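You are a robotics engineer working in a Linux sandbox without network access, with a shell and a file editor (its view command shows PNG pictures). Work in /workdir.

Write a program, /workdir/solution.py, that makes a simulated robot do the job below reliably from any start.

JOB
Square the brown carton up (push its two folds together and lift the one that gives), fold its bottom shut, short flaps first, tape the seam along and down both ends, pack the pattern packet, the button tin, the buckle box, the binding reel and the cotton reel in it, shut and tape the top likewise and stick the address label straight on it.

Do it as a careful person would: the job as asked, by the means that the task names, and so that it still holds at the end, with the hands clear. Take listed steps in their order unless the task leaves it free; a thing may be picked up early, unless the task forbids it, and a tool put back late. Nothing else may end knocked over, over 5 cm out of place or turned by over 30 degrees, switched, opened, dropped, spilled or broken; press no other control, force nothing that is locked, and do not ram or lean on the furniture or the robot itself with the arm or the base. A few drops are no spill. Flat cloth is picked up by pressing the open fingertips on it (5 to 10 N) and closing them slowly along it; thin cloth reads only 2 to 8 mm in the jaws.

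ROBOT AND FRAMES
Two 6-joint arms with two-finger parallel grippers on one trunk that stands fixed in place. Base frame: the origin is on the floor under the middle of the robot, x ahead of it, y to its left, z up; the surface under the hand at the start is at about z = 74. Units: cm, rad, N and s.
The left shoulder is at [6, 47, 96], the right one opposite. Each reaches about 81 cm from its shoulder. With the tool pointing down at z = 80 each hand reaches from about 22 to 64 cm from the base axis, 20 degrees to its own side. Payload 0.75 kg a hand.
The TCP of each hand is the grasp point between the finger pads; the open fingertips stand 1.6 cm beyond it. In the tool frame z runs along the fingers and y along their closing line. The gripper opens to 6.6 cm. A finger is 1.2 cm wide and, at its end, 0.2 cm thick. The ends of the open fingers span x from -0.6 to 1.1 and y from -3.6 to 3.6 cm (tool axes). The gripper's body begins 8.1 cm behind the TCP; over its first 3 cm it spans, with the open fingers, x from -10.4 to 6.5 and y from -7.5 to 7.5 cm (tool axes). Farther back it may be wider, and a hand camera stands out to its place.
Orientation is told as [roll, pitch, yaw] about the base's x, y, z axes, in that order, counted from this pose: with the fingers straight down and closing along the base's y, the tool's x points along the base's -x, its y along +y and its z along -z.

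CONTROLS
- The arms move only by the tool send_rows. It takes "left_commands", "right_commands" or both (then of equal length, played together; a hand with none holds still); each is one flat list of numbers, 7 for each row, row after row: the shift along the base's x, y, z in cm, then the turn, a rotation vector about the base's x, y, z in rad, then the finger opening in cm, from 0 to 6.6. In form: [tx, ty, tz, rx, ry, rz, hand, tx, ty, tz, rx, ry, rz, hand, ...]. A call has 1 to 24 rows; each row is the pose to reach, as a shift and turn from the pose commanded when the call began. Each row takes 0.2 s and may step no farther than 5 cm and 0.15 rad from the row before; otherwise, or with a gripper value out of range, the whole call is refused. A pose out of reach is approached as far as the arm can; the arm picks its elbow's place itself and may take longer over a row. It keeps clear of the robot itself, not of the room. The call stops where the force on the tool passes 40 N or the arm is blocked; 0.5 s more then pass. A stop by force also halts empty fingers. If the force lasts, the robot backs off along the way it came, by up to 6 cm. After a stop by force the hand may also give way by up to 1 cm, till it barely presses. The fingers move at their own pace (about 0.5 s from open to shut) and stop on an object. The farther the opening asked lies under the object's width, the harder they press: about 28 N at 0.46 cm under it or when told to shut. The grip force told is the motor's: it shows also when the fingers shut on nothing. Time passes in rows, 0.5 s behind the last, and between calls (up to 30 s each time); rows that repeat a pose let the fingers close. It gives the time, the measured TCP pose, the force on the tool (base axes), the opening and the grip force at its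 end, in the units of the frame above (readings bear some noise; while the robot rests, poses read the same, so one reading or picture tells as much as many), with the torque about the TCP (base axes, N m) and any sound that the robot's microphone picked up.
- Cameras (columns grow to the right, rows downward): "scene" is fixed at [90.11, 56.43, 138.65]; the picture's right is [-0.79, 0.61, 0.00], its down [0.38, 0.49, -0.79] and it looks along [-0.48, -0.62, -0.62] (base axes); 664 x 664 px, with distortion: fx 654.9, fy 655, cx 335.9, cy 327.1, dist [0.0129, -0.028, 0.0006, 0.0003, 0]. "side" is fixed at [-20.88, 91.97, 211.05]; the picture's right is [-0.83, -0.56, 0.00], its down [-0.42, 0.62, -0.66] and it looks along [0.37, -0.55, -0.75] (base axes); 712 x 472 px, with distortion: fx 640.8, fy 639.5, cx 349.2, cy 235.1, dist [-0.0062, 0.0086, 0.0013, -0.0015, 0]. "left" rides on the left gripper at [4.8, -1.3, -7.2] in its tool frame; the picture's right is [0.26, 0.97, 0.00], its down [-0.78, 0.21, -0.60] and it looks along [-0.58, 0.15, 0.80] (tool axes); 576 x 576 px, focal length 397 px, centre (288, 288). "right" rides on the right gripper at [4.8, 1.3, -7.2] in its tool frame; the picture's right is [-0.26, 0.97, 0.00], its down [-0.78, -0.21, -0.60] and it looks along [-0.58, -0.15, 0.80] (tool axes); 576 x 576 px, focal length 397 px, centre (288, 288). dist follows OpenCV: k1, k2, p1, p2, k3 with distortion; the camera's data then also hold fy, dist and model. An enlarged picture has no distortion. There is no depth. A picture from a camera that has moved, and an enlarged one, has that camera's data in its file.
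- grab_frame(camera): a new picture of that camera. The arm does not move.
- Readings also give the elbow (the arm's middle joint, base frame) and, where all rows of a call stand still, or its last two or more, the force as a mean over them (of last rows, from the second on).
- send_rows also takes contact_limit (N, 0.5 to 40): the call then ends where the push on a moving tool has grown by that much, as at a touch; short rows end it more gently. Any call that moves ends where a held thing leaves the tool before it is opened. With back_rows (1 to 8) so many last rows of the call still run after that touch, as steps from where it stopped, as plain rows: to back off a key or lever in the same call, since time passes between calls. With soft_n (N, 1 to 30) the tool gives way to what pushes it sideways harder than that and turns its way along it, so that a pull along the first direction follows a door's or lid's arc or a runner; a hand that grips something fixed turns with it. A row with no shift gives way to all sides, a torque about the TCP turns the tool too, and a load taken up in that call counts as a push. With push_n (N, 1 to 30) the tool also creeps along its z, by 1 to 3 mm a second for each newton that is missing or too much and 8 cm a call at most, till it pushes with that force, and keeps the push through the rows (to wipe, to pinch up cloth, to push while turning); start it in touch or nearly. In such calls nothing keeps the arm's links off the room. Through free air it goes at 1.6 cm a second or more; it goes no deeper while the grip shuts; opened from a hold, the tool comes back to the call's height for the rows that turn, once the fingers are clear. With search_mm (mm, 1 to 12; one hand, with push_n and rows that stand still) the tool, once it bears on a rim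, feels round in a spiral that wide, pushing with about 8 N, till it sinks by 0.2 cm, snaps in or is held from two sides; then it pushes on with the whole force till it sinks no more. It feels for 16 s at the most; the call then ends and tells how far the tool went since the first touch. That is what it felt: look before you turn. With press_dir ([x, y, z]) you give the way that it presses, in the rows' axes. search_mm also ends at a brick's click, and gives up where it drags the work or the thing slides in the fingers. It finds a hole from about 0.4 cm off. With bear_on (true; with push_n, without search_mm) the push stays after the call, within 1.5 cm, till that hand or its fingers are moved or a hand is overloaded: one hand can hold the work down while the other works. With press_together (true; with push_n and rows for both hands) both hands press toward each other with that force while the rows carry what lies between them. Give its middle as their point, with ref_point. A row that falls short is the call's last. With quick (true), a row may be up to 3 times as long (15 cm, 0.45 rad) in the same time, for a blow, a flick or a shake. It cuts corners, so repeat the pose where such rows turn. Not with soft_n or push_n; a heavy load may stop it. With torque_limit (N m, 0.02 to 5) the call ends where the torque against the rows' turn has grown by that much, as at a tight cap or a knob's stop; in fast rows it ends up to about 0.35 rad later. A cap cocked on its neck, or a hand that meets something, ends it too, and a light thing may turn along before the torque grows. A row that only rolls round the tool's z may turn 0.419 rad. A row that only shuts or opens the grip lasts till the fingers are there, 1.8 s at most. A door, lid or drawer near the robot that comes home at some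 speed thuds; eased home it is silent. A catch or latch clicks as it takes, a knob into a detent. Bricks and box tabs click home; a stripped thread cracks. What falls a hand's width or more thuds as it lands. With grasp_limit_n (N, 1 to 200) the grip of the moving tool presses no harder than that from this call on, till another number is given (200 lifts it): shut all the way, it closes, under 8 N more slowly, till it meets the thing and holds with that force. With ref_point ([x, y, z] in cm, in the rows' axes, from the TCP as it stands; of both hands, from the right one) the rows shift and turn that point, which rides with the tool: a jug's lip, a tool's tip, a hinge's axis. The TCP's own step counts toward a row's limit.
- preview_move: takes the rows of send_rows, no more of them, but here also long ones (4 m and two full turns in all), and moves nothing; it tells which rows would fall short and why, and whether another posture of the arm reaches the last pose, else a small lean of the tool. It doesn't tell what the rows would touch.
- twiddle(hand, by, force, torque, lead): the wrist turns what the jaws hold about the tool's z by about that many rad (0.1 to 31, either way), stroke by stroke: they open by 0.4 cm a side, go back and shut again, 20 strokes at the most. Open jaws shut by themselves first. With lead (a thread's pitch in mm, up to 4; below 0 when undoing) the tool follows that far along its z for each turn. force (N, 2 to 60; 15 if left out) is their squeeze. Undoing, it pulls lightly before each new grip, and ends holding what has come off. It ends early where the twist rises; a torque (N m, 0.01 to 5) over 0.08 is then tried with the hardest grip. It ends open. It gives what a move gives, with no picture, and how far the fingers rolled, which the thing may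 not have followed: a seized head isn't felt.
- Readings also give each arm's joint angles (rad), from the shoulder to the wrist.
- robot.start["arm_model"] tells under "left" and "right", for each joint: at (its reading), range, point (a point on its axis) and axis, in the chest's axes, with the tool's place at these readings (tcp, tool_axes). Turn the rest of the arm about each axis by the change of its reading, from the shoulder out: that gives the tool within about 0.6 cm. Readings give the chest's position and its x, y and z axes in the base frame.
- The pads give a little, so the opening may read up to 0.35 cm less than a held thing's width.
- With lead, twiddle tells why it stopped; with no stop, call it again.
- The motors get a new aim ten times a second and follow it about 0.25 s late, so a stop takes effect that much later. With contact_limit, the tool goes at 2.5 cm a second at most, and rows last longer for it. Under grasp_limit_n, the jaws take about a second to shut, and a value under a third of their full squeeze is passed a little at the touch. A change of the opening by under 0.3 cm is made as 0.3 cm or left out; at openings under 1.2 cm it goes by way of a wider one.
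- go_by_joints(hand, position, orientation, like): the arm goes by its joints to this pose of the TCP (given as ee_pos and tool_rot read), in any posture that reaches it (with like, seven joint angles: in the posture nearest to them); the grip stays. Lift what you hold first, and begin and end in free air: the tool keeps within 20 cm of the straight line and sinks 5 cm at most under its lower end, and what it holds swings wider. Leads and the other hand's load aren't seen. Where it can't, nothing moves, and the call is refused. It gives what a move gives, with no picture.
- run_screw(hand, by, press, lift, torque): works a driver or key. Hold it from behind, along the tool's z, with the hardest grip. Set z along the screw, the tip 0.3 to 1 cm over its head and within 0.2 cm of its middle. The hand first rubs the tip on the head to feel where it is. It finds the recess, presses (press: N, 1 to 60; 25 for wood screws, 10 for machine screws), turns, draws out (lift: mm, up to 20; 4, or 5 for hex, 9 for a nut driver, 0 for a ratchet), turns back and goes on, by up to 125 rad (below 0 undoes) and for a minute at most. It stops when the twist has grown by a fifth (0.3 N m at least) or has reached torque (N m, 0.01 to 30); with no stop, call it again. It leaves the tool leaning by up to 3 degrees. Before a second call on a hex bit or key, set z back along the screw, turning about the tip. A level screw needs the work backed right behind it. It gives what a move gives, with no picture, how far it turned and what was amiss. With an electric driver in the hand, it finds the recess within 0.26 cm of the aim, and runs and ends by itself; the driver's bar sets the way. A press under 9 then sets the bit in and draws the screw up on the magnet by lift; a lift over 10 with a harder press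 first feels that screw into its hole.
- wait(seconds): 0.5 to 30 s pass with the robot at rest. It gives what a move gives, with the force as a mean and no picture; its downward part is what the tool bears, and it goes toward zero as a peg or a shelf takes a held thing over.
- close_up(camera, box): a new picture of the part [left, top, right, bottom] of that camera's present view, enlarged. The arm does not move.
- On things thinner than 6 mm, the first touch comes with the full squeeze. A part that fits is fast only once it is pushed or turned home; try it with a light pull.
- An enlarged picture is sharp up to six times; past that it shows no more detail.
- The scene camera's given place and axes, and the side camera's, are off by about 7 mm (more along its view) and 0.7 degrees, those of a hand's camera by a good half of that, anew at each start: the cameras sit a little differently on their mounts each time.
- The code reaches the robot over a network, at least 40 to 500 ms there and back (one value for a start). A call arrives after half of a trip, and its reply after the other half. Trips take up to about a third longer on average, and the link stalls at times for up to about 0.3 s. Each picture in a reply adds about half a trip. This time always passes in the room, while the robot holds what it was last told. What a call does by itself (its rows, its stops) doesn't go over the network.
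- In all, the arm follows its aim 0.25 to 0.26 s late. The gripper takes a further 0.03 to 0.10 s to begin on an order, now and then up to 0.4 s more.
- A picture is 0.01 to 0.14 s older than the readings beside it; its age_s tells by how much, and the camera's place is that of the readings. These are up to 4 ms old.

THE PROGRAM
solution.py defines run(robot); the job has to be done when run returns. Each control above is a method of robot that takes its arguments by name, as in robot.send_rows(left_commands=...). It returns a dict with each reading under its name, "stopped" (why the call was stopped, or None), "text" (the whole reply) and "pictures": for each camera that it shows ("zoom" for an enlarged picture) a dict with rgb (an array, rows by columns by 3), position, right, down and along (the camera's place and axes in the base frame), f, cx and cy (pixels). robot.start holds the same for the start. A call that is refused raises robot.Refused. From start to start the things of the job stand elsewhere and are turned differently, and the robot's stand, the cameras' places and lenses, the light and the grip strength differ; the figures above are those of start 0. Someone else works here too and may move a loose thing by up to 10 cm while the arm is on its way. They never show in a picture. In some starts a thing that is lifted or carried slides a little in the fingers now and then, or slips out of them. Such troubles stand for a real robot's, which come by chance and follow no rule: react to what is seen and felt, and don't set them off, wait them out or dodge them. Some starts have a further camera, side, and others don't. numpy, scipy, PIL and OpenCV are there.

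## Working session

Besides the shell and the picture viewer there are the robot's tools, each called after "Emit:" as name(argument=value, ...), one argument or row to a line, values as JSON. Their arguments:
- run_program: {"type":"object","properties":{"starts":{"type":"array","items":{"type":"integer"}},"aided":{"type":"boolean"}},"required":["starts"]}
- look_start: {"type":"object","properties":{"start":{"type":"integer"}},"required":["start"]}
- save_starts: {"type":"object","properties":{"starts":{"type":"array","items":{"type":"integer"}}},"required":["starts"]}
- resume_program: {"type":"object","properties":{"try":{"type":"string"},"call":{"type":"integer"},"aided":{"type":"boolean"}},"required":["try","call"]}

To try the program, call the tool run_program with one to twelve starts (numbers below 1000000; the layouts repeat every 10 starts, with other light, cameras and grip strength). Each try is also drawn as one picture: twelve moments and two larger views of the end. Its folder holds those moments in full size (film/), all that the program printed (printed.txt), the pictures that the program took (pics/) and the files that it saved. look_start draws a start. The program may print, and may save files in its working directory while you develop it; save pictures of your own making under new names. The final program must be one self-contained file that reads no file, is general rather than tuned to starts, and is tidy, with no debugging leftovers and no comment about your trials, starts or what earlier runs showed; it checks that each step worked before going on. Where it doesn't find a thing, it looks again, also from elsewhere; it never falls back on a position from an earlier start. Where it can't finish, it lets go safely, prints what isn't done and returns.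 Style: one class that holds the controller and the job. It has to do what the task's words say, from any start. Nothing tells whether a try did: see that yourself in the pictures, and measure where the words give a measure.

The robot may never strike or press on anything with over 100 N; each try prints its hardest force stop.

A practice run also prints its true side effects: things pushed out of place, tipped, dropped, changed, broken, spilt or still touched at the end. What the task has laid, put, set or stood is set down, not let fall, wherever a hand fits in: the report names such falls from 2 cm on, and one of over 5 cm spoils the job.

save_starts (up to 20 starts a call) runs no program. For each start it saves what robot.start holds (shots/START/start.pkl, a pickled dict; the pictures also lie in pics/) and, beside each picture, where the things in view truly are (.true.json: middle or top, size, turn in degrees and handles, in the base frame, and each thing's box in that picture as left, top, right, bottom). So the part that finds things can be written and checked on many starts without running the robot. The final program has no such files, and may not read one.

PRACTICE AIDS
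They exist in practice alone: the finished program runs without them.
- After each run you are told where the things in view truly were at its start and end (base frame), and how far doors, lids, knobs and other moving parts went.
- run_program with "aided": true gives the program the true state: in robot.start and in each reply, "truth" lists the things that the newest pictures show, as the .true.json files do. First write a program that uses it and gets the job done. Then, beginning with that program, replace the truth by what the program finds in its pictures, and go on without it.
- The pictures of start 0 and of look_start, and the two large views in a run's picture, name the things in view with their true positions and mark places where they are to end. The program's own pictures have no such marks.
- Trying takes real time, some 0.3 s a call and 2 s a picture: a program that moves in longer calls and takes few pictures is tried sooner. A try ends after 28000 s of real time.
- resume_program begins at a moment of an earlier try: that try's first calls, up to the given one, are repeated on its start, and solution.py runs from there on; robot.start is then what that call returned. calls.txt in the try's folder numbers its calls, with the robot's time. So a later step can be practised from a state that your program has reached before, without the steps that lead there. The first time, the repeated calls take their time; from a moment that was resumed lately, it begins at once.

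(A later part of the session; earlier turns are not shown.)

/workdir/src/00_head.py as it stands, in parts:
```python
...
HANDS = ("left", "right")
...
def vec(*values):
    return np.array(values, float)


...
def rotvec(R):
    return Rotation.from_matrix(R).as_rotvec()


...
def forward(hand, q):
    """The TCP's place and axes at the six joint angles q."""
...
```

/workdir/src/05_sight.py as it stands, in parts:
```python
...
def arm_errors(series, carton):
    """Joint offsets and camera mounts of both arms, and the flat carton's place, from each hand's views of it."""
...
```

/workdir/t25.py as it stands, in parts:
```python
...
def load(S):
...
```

View /workdir/v/m.png

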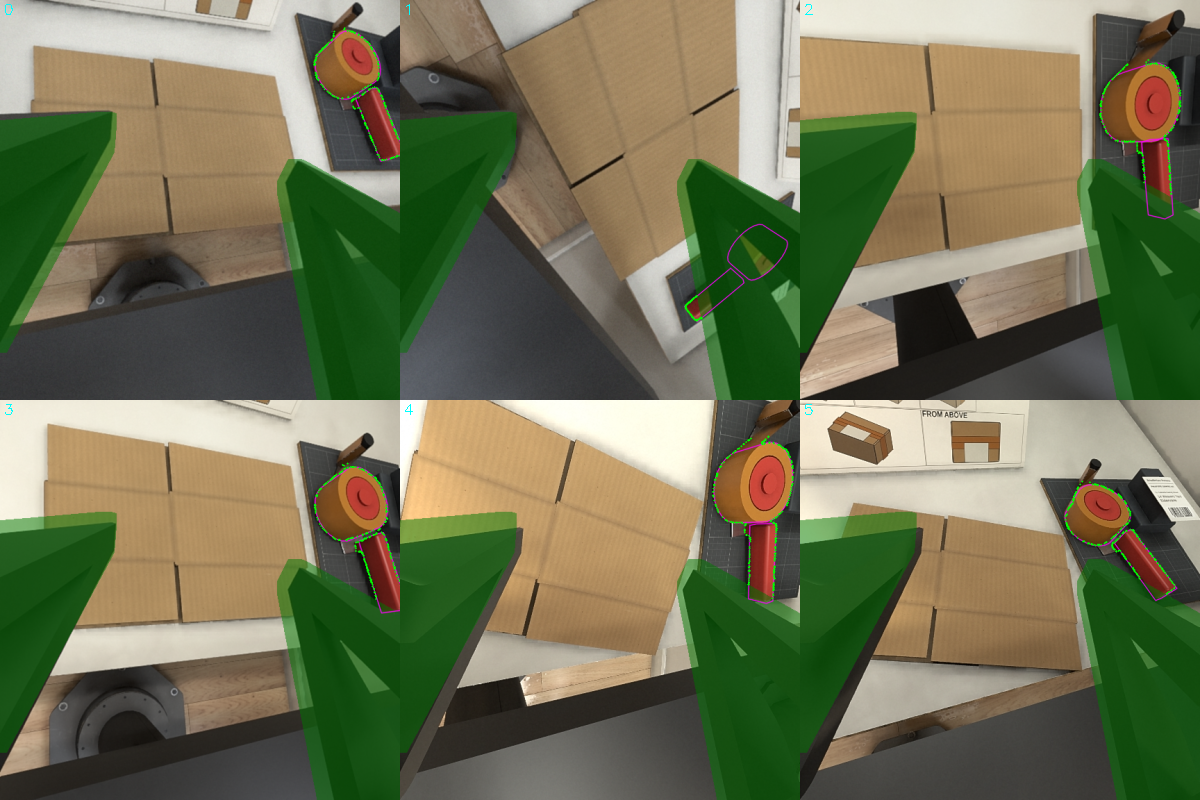

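```bash
cd /workdir; cat > t36.py <<'E'
from t25 import *
np.set_printoptions(precision=1)
ser,true,D=load(15); c,E,bad=arm_errors({h:ser[h][:13] for h in HANDS},true); print(c-true,E)
for run in ('032','047','051','052','053','056','057'):
    R=pickle.load(open(f'runs/{run}_start15/rec.pkl','rb')); print(run,len(R))
    for r,*_ in R[::max(1,len(R)//7)]:
        o=f"  t{r['time']:.0f}"
        for h in HANDS:
            q=np.delete(vec(*r[h+'_joint angles']),2); p,A=forward(h,q); p2,B=forward(h,q+np.radians(E[h][:6]))
            o+=f" {h[0]} {p} g{r[h+'_finger_gap']:.1f} err{p2+B@vec(0.39,0,1.6)-p-A@vec(0,0,1.6)} rot{np.degrees(rotvec(B@A.T)).round()}"
        print(o)
E
python3 t36.py
```

```text
[ 0.2 -0.  -0.5] {'left': array([ 1.5, -0. , -0. , -3.3, -0.8,  2.2, -0.3, -0.1, -0.1, -0.2,  0.2, -0.8]), 'right': array([-1. , -0.1, -0.2,  2.2,  0.9,  1.1,  0.8, -0. , -1. , -0.3,  0.4,  0.2])}
032 38
  t3 l [37.4 28.6 84.7] g5.0 err[-0.2 -0.4 -0.2] rot[ 2. -1. -1.] r [ 36.9 -12.8  84.7] g5.0 err[0.1 0.2 0.4] rot[ 1.  2. -3.]
  t11 l [37.2 29.  75.8] g5.0 err[-0.4 -0.5 -0.1] rot[ 2. -0. -2.] r [ 37.7 -10.1  80.2] g5.0 err[0.3 0.2 0.5] rot[ 1.  2. -3.]
  t23 l [37.2 20.6 80. ] g5.0 err[-0.9 -0.5 -0.2] rot[ 2.  0. -2.] r [ 37.2 -17.4  92.1] g5.0 err[0.2 0.3 0.7] rot[ 2.  2. -3.]
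  t40 l [47.4  1.6 99.2] g0.2 err[-0.2 -0.1 -0.2] rot[ 2. -2.  1.] r [ 34.  -26.1 104.2] g0.0 err[-0.5  0.1  0.6] rot[ 2.  2. -2.]
  t47 l [31.7  8.1 96.3] g0.2 err[-0.2  0.1 -0.2] rot[ 1. -2. -0.] r [ 34.  -26.1 104.3] g0.0 err[-0.5  0.1  0.5] rot[ 2.  2. -2.]
  t57 l [32.   8.3 96.2] g0.2 err[-0.2  0.1 -0.2] rot[ 1. -2. -0.] r [41.5  1.2 89.2] g0.0 err[-0.1 -0.3  0.3] rot[ 1.  3. -2.]
  t67 l [ 29.3  19.7 102.3] g4.0 err[ 0.1  0.4 -0.3] rot[ 2. -2.  0.] r [32.5  5.1 96.6] g6.6 err[ 0.2 -0.6  0.2] rot[ 1.  3. -2.]
  t77 l [39.9 14.  93.4] g0.0 err[-0.6 -0.4 -0.1] rot[ 1. -2. -1.] r [33.3  4.8 96.3] g0.2 err[ 0.2 -0.6  0.2] rot[ 1.  3. -2.]
047 43
  t86 l [ 36.1  18.7 103.8] g0.0 err[-0.4 -0.1 -0.3] rot[ 2. -1.  0.] r [ 35.6 -12.3  96.5] g0.2 err[ 0.3 -0.2  0.4] rot[ 1.  2. -2.]
  t98 l [34.5  4.8 92.9] g0.3 err[-0.8 -1.2  0.6] rot[-2. -2. -3.] r [ 43.3 -11.8  92.3] g0.0 err[ 0.4 -0.4  0.5] rot[ 1.  2. -2.]
  t109 l [27.9  7.3 96.9] g2.0 err[-0.8 -1.   0.5] rot[-2. -2. -3.] r [37.4 -8.8 93.1] g0.0 err[ 0.5 -0.2  0.5] rot[ 1.  2. -2.]
  t124 l [31.5 -3.9 93. ] g4.5 err[-1.  -0.8  0.3] rot[-1. -2. -2.] r [ 43.5 -30.1  80.9] g6.6 err[ 0.9 -1.   0.6] rot[ 2. -1. -4.]
  t136 l [31.5 -3.9 92.9] g4.6 err[-1.  -0.8  0.3] rot[-1. -2. -2.] r [ 56.3 -17.2 112.7] g2.2 err[-0.3 -0.6  0.3] rot[ 2.  2. -1.]
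  t149 l [31.3 -4.1 93. ] g4.6 err[-1.  -0.8  0.3] rot[-1. -2. -2.] r [ 44.7 -12.6 108.7] g2.5 err[-0.1 -0.7 -0.2] rot[ 2.  2. -2.]
  t163 l [38.3  0.4 94. ] g4.6 err[-0.5 -0.5 -0.3] rot[ 2. -2.  0.] r [ 29.9  -3.1 104.9] g2.3 err[ 0.4 -1.2 -0.6] rot[ 1.  2. -3.]
  t180 l [39.7  1.5 94.3] g4.6 err[-0.5 -0.5 -0.3] rot[ 2. -2.  0.] r [ 22.4  -0.1 114.6] g2.1 err[ 0.2 -0.8 -0.5] rot[ 0.  3. -2.]
051 11
  t168 l [37.2 -0.3 93.9] g4.6 err[-0.6 -0.5 -0.4] rot[ 2. -2.  0.] r [ 12.3   5.3 104.7] g2.2 err[ 0.7 -1.  -0.6] rot[ 0.  2. -3.]
  t170 l [37.3 -0.3 93.9] g4.6 err[-0.6 -0.5 -0.4] rot[ 2. -2.  0.] r [ 14.    5.  103.2] g2.2 err[ 0.8 -1.1 -0.6] rot[ 1.  2. -3.]
  t172 l [37.4 -0.3 93.9] g4.6 err[-0.6 -0.5 -0.3] rot[ 2. -2.  0.] r [ 14.2   4.8 102.2] g2.2 err[ 0.8 -1.1 -0.6] rot[ 1.  2. -3.]
  t173 l [37.6 -0.3 93.9] g4.6 err[-0.6 -0.5 -0.3] rot[ 2. -2.  0.] r [14.4  4.6 99.5] g2.2 err[ 0.8 -1.1 -0.5] rot[ 1.  2. -3.]
  t175 l [37.6 -0.3 93.9] g4.6 err[-0.6 -0.5 -0.3] rot[ 2. -2.  0.] r [ 17.9   2.7 103.3] g2.2 err[ 0.6 -1.  -0.6] rot[ 0.  2. -3.]
  t177 l [37.6 -0.3 93.9] g4.6 err[-0.6 -0.5 -0.3] rot[ 2. -2.  0.] r [ 21.3   0.8 105.8] g2.2 err[ 0.4 -0.9 -0.5] rot[ 0.  3. -3.]
  t180 l [37.6 -0.3 94. ] g4.6 err[-0.6 -0.5 -0.3] rot[ 2. -2.  0.] r [ 18.1   2.7 113.1] g2.2 err[ 0.3 -0.8 -0.6] rot[ 0.  3. -2.]
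  t183 l [37.6 -0.3 94. ] g4.6 err[-0.6 -0.5 -0.3] rot[ 2. -2.  0.] r [ 26.1  -1.6 118.5] g2.2 err[ 0.1 -0.7 -0.6] rot[ 1.  3. -2.]
  t184 l [37.6  0.7 96.9] g4.6 err[-0.4 -0.5 -0.3] rot[ 2. -2.  0.] r [ 26.1  -1.7 118.7] g2.2 err[ 0.1 -0.7 -0.6] rot[ 1.  3. -2.]
  t185 l [ 37.6   0.4 100.1] g4.6 err[-0.4 -0.6 -0.3] rot[ 2. -2.  1.] r [ 26.1  -1.7 118.8] g2.2 err[ 0.1 -0.7 -0.6] rot[ 1.  3. -2.]
  t190 l [24.4  4.4 95.2] g6.5 err[-0.1 -0.   0.1] rot[ 0. -3. -0.] r [ 25.2  -1.5 118.9] g2.2 err[ 0.1 -0.7 -0.6] rot[ 1.  3. -2.]
052 18
  t191 l [23.3  4.3 99.9] g6.5 err[-0.   0.   0.1] rot[ 0. -3.  0.] r [ 26.5  -2.5 120.8] g2.2 err[ 0.1 -0.7 -0.6] rot[ 1.  3. -2.]
  t197 l [ 22.7   3.6 101.8] g6.5 err[-0.1  0.   0.1] rot[-0. -3.  0.] r [ 43.5 -30.2  80.5] g2.2 err[ 0.9 -1.1  0.6] rot[ 2. -1. -4.]
  t200 l [ 22.7   3.6 101.9] g6.5 err[-0.1  0.   0.1] rot[-0. -3.  0.] r [ 43.5 -30.2  77.3] g2.2 err[ 0.9 -1.1  0.7] rot[ 1. -1. -4.]
  t204 l [ 22.7   3.6 101.9] g6.5 err[-0.1  0.   0.1] rot[-0. -3.  0.] r [ 43.5 -30.2  89.5] g6.5 err[ 0.7 -1.   0.5] rot[ 2. -0. -4.]
  t214 l [30.7  9.6 85. ] g6.5 err[-2.  -0.8  0.3] rot[ 0.  1. -4.] r [ 46.2 -22.6  85.3] g6.5 err[ 0.6 -0.3  0.5] rot[ 2.  2. -2.]
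  t219 l [33.   5.9 94.9] g6.6 err[-1.8 -0.7 -0. ] rot[ 1.  1. -3.] r [ 44.6 -13.9  94.7] g6.6 err[ 0.4 -0.4  0.6] rot[ 2.  2. -2.]
  t226 l [33.9  7.1 95.7] g6.6 err[-1.9 -1.   0.2] rot[-1.  1. -6.] r [ 44.8 -14.   93.1] g6.6 err[ 0.5 -0.7  1. ] rot[ 2.  1. -2.]
  t232 l [37.4  8.9 94.9] g6.6 err[-1.2 -1.1  0.2] rot[-1. -1. -3.] r [ 45.5 -14.7  94.5] g6.6 err[0.2 0.  1.2] rot[ 2.  2. -2.]
  t237 l [28.5 11.8 82.5] g6.5 err[-1.4 -1.4  0.1] rot[-2. -0. -4.] r [ 48.  -15.3  82.4] g6.5 err[0.3 0.  1.2] rot[ 2.  2. -2.]
053 62
  t244 l [27.8 11.7 94.2] g6.5 err[-1.1 -1.   0.3] rot[-1. -2. -3.] r [43.3 -6.  97.8] g0.0 err[ 0.  -0.6  0.2] rot[ 1.  2. -2.]
  t263 l [44.  42.2 77.3] g5.5 err[ 0.1  0.2 -0.1] rot[ 2. -1. -2.] r [ 45.  -20.3 103. ] g0.0 err[-0.1 -0.4  0.3] rot[ 2.  2. -2.]
  t282 l [60.8 50.5 88.3] g6.6 err[-0.2 -0.6 -0.2] rot[ 2. -0. -1.] r [ 44.9 -20.3 103.1] g0.0 err[-0.1 -0.4  0.3] rot[ 2.  2. -2.]
  t298 l [37.6 -7.6 82.3] g3.4 err[-0.6 -0.1 -0.4] rot[ 1. -2. -0.] r [ 44.8 -20.4 103.2] g0.0 err[-0.1 -0.4  0.3] rot[ 2.  2. -2.]
  t314 l [53.1 40.9 77.1] g5.3 err[-0.2 -0.2 -0.1] rot[ 2. -1. -1.] r [ 44.8 -20.4 103.2] g0.0 err[-0.1 -0.4  0.3] rot[ 2.  2. -2.]
  t332 l [61.8 41.6 86.3] g6.6 err[-0.1 -0.1 -0.2] rot[ 3. -1. -0.] r [ 44.8 -20.4 103.3] g0.0 err[-0.1 -0.4  0.3] rot[ 2.  2. -2.]
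  t346 l [37.3 -0.9 84.3] g5.1 err[-0.2  0.  -0.2] rot[ 1. -2. -0.] r [ 44.8 -20.4 103.3] g0.0 err[-0.1 -0.4  0.3] rot[ 2.  2. -2.]
  t362 l [52.8 50.  84.9] g3.9 err[ 0.1  0.3 -0.3] rot[ 3.  0. -1.] r [ 44.8 -20.4 103.3] g0.0 err[-0.1 -0.4  0.3] rot[ 2.  2. -2.]
056 62
  t375 l [37.5 -0.9 96.6] g0.0 err[-0.1  0.  -0.2] rot[ 1. -3.  1.] r [ 44.8 -20.3 103.3] g0.0 err[-0.1 -0.4  0.3] rot[ 2.  2. -2.]
  t394 l [38.2 18.9 98.4] g0.0 err[-0.5  0.  -0.4] rot[ 2. -1. -0.] r [28.3 -2.6 88.6] g0.2 err[ 0.4 -0.8 -0.2] rot[ 0.  2. -3.]
  t415 l [35.4  4.9 85.7] g0.6 err[-0.9 -1.4  0.4] rot[-2. -2. -3.] r [ 43.1 -11.1  93.8] g0.0 err[ 0.3 -0.4  0.5] rot[ 1.  2. -2.]
  t432 l [32.2 -2.6 85.7] g4.6 err[-1.1 -1.   0.2] rot[-1. -2. -2.] r [37.8 -8.3 85.6] g0.0 err[ 0.6 -0.1  0.5] rot[ 1.  2. -2.]
  t450 l [32.2 -3.1 85.7] g4.5 err[-1.1 -1.   0.3] rot[-1. -2. -2.] r [ 59.3 -15.2 103.9] g2.2 err[-0.2 -0.7  0.3] rot[ 2.  2. -1.]
  t464 l [32.2 -3.1 85.7] g4.5 err[-1.1 -1.   0.3] rot[-1. -2. -2.] r [ 46.7  -9.7 104.6] g2.2 err[ 0.  -0.6 -0. ] rot[ 2.  2. -2.]
  t485 l [38.2  1.3 86.4] g4.6 err[-0.7 -0.5 -0.3] rot[ 2. -2. -1.] r [14.8  3.2 95.1] g2.2 err[ 1.  -1.1 -0.4] rot[ 1.  2. -3.]
  t502 l [38.   1.5 92.8] g4.6 err[-0.5 -0.5 -0.3] rot[ 2. -2. -0.] r [ 42.5 -30.5  89.3] g2.2 err[ 0.8 -1.   0.5] rot[ 2. -0. -4.]
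057 12
  t514 l [37.8 17.7 99.9] g0.0 err[-0.1 -0.1  0. ] rot[ 2. -3.  0.] r [ 42.6 -30.3  89.6] g6.6 err[ 0.7 -1.   0.5] rot[ 2. -0. -4.]
  t519 l [37.8 17.8 99.9] g0.0 err[-0.1 -0.1  0. ] rot[ 2. -3.  0.] r [ 42.1 -39.6  83. ] g4.5 err[ 0.1 -0.9 -0.2] rot[ 1.  1. -4.]
  t520 l [37.8 17.8 99.9] g0.0 err[-0.1 -0.1  0. ] rot[ 2. -3.  0.] r [ 42.4 -39.5  83.1] g4.5 err[ 0.1 -0.9 -0.2] rot[ 1.  1. -4.]
  t522 l [37.8 17.8 99.9] g0.0 err[-0.1 -0.1  0. ] rot[ 2. -3.  0.] r [ 46.4 -39.7  83. ] g4.5 err[ 0.1 -0.9 -0.2] rot[ 2.  1. -4.]
  t524 l [ 37.8  17.8 100. ] g0.0 err[-0.1 -0.1  0. ] rot[ 2. -3.  0.] r [ 46.6 -39.6  83.5] g0.4 err[ 0.1 -0.9 -0.2] rot[ 2.  1. -4.]
  t525 l [ 37.8  17.8 100. ] g0.0 err[-0.1 -0.1  0. ] rot[ 2. -3.  0.] r [ 46.7 -39.7  84.7] g0.0 err[ 0.1 -0.9 -0.2] rot[ 2.  1. -3.]
  t527 l [ 37.8  17.8 100. ] g0.0 err[-0.1 -0.1  0. ] rot[ 2. -3.  0.] r [ 46.7 -39.9  87.2] g0.0 err[ 0.1 -0.8 -0.2] rot[ 2.  1. -3.]
  t528 l [ 37.8  17.8 100. ] g0.0 err[-0.1 -0.1  0. ] rot[ 2. -3.  0.] r [ 46.5 -39.9  94.1] g0.0 err[ 0.  -0.5 -0.2] rot[ 3.  1. -3.]
  t532 l [ 37.8  17.8 100. ] g0.0 err[-0.1 -0.1  0. ] rot[ 2. -3.  0.] r [33.9 -6.8 94.2] g0.0 err[ 0.5 -0.  -0.6] rot[ 2.  2. -2.]
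  t534 l [ 37.9  17.9 100. ] g0.0 err[-0.1 -0.1  0. ] rot[ 2. -3.  0.] r [33.9 -6.6 89.3] g0.0 err[ 0.5 -0.1 -0.6] rot[ 2.  2. -2.]
  t535 l [ 37.9  17.9 100. ] g0.0 err[-0.1 -0.1  0. ] rot[ 2. -3.  0.] r [33.9 -6.6 87.2] g0.0 err[ 0.4 -0.1 -0.6] rot[ 2.  2. -2.]
  t536 l [ 37.9  17.9 100. ] g0.0 err[-0.1 -0.1  0. ] rot[ 2. -3.  0.] r [33.9 -6.5 86.4] g0.0 err[ 0.5 -0.1 -0.6] rot[ 2.  2. -2.]
```

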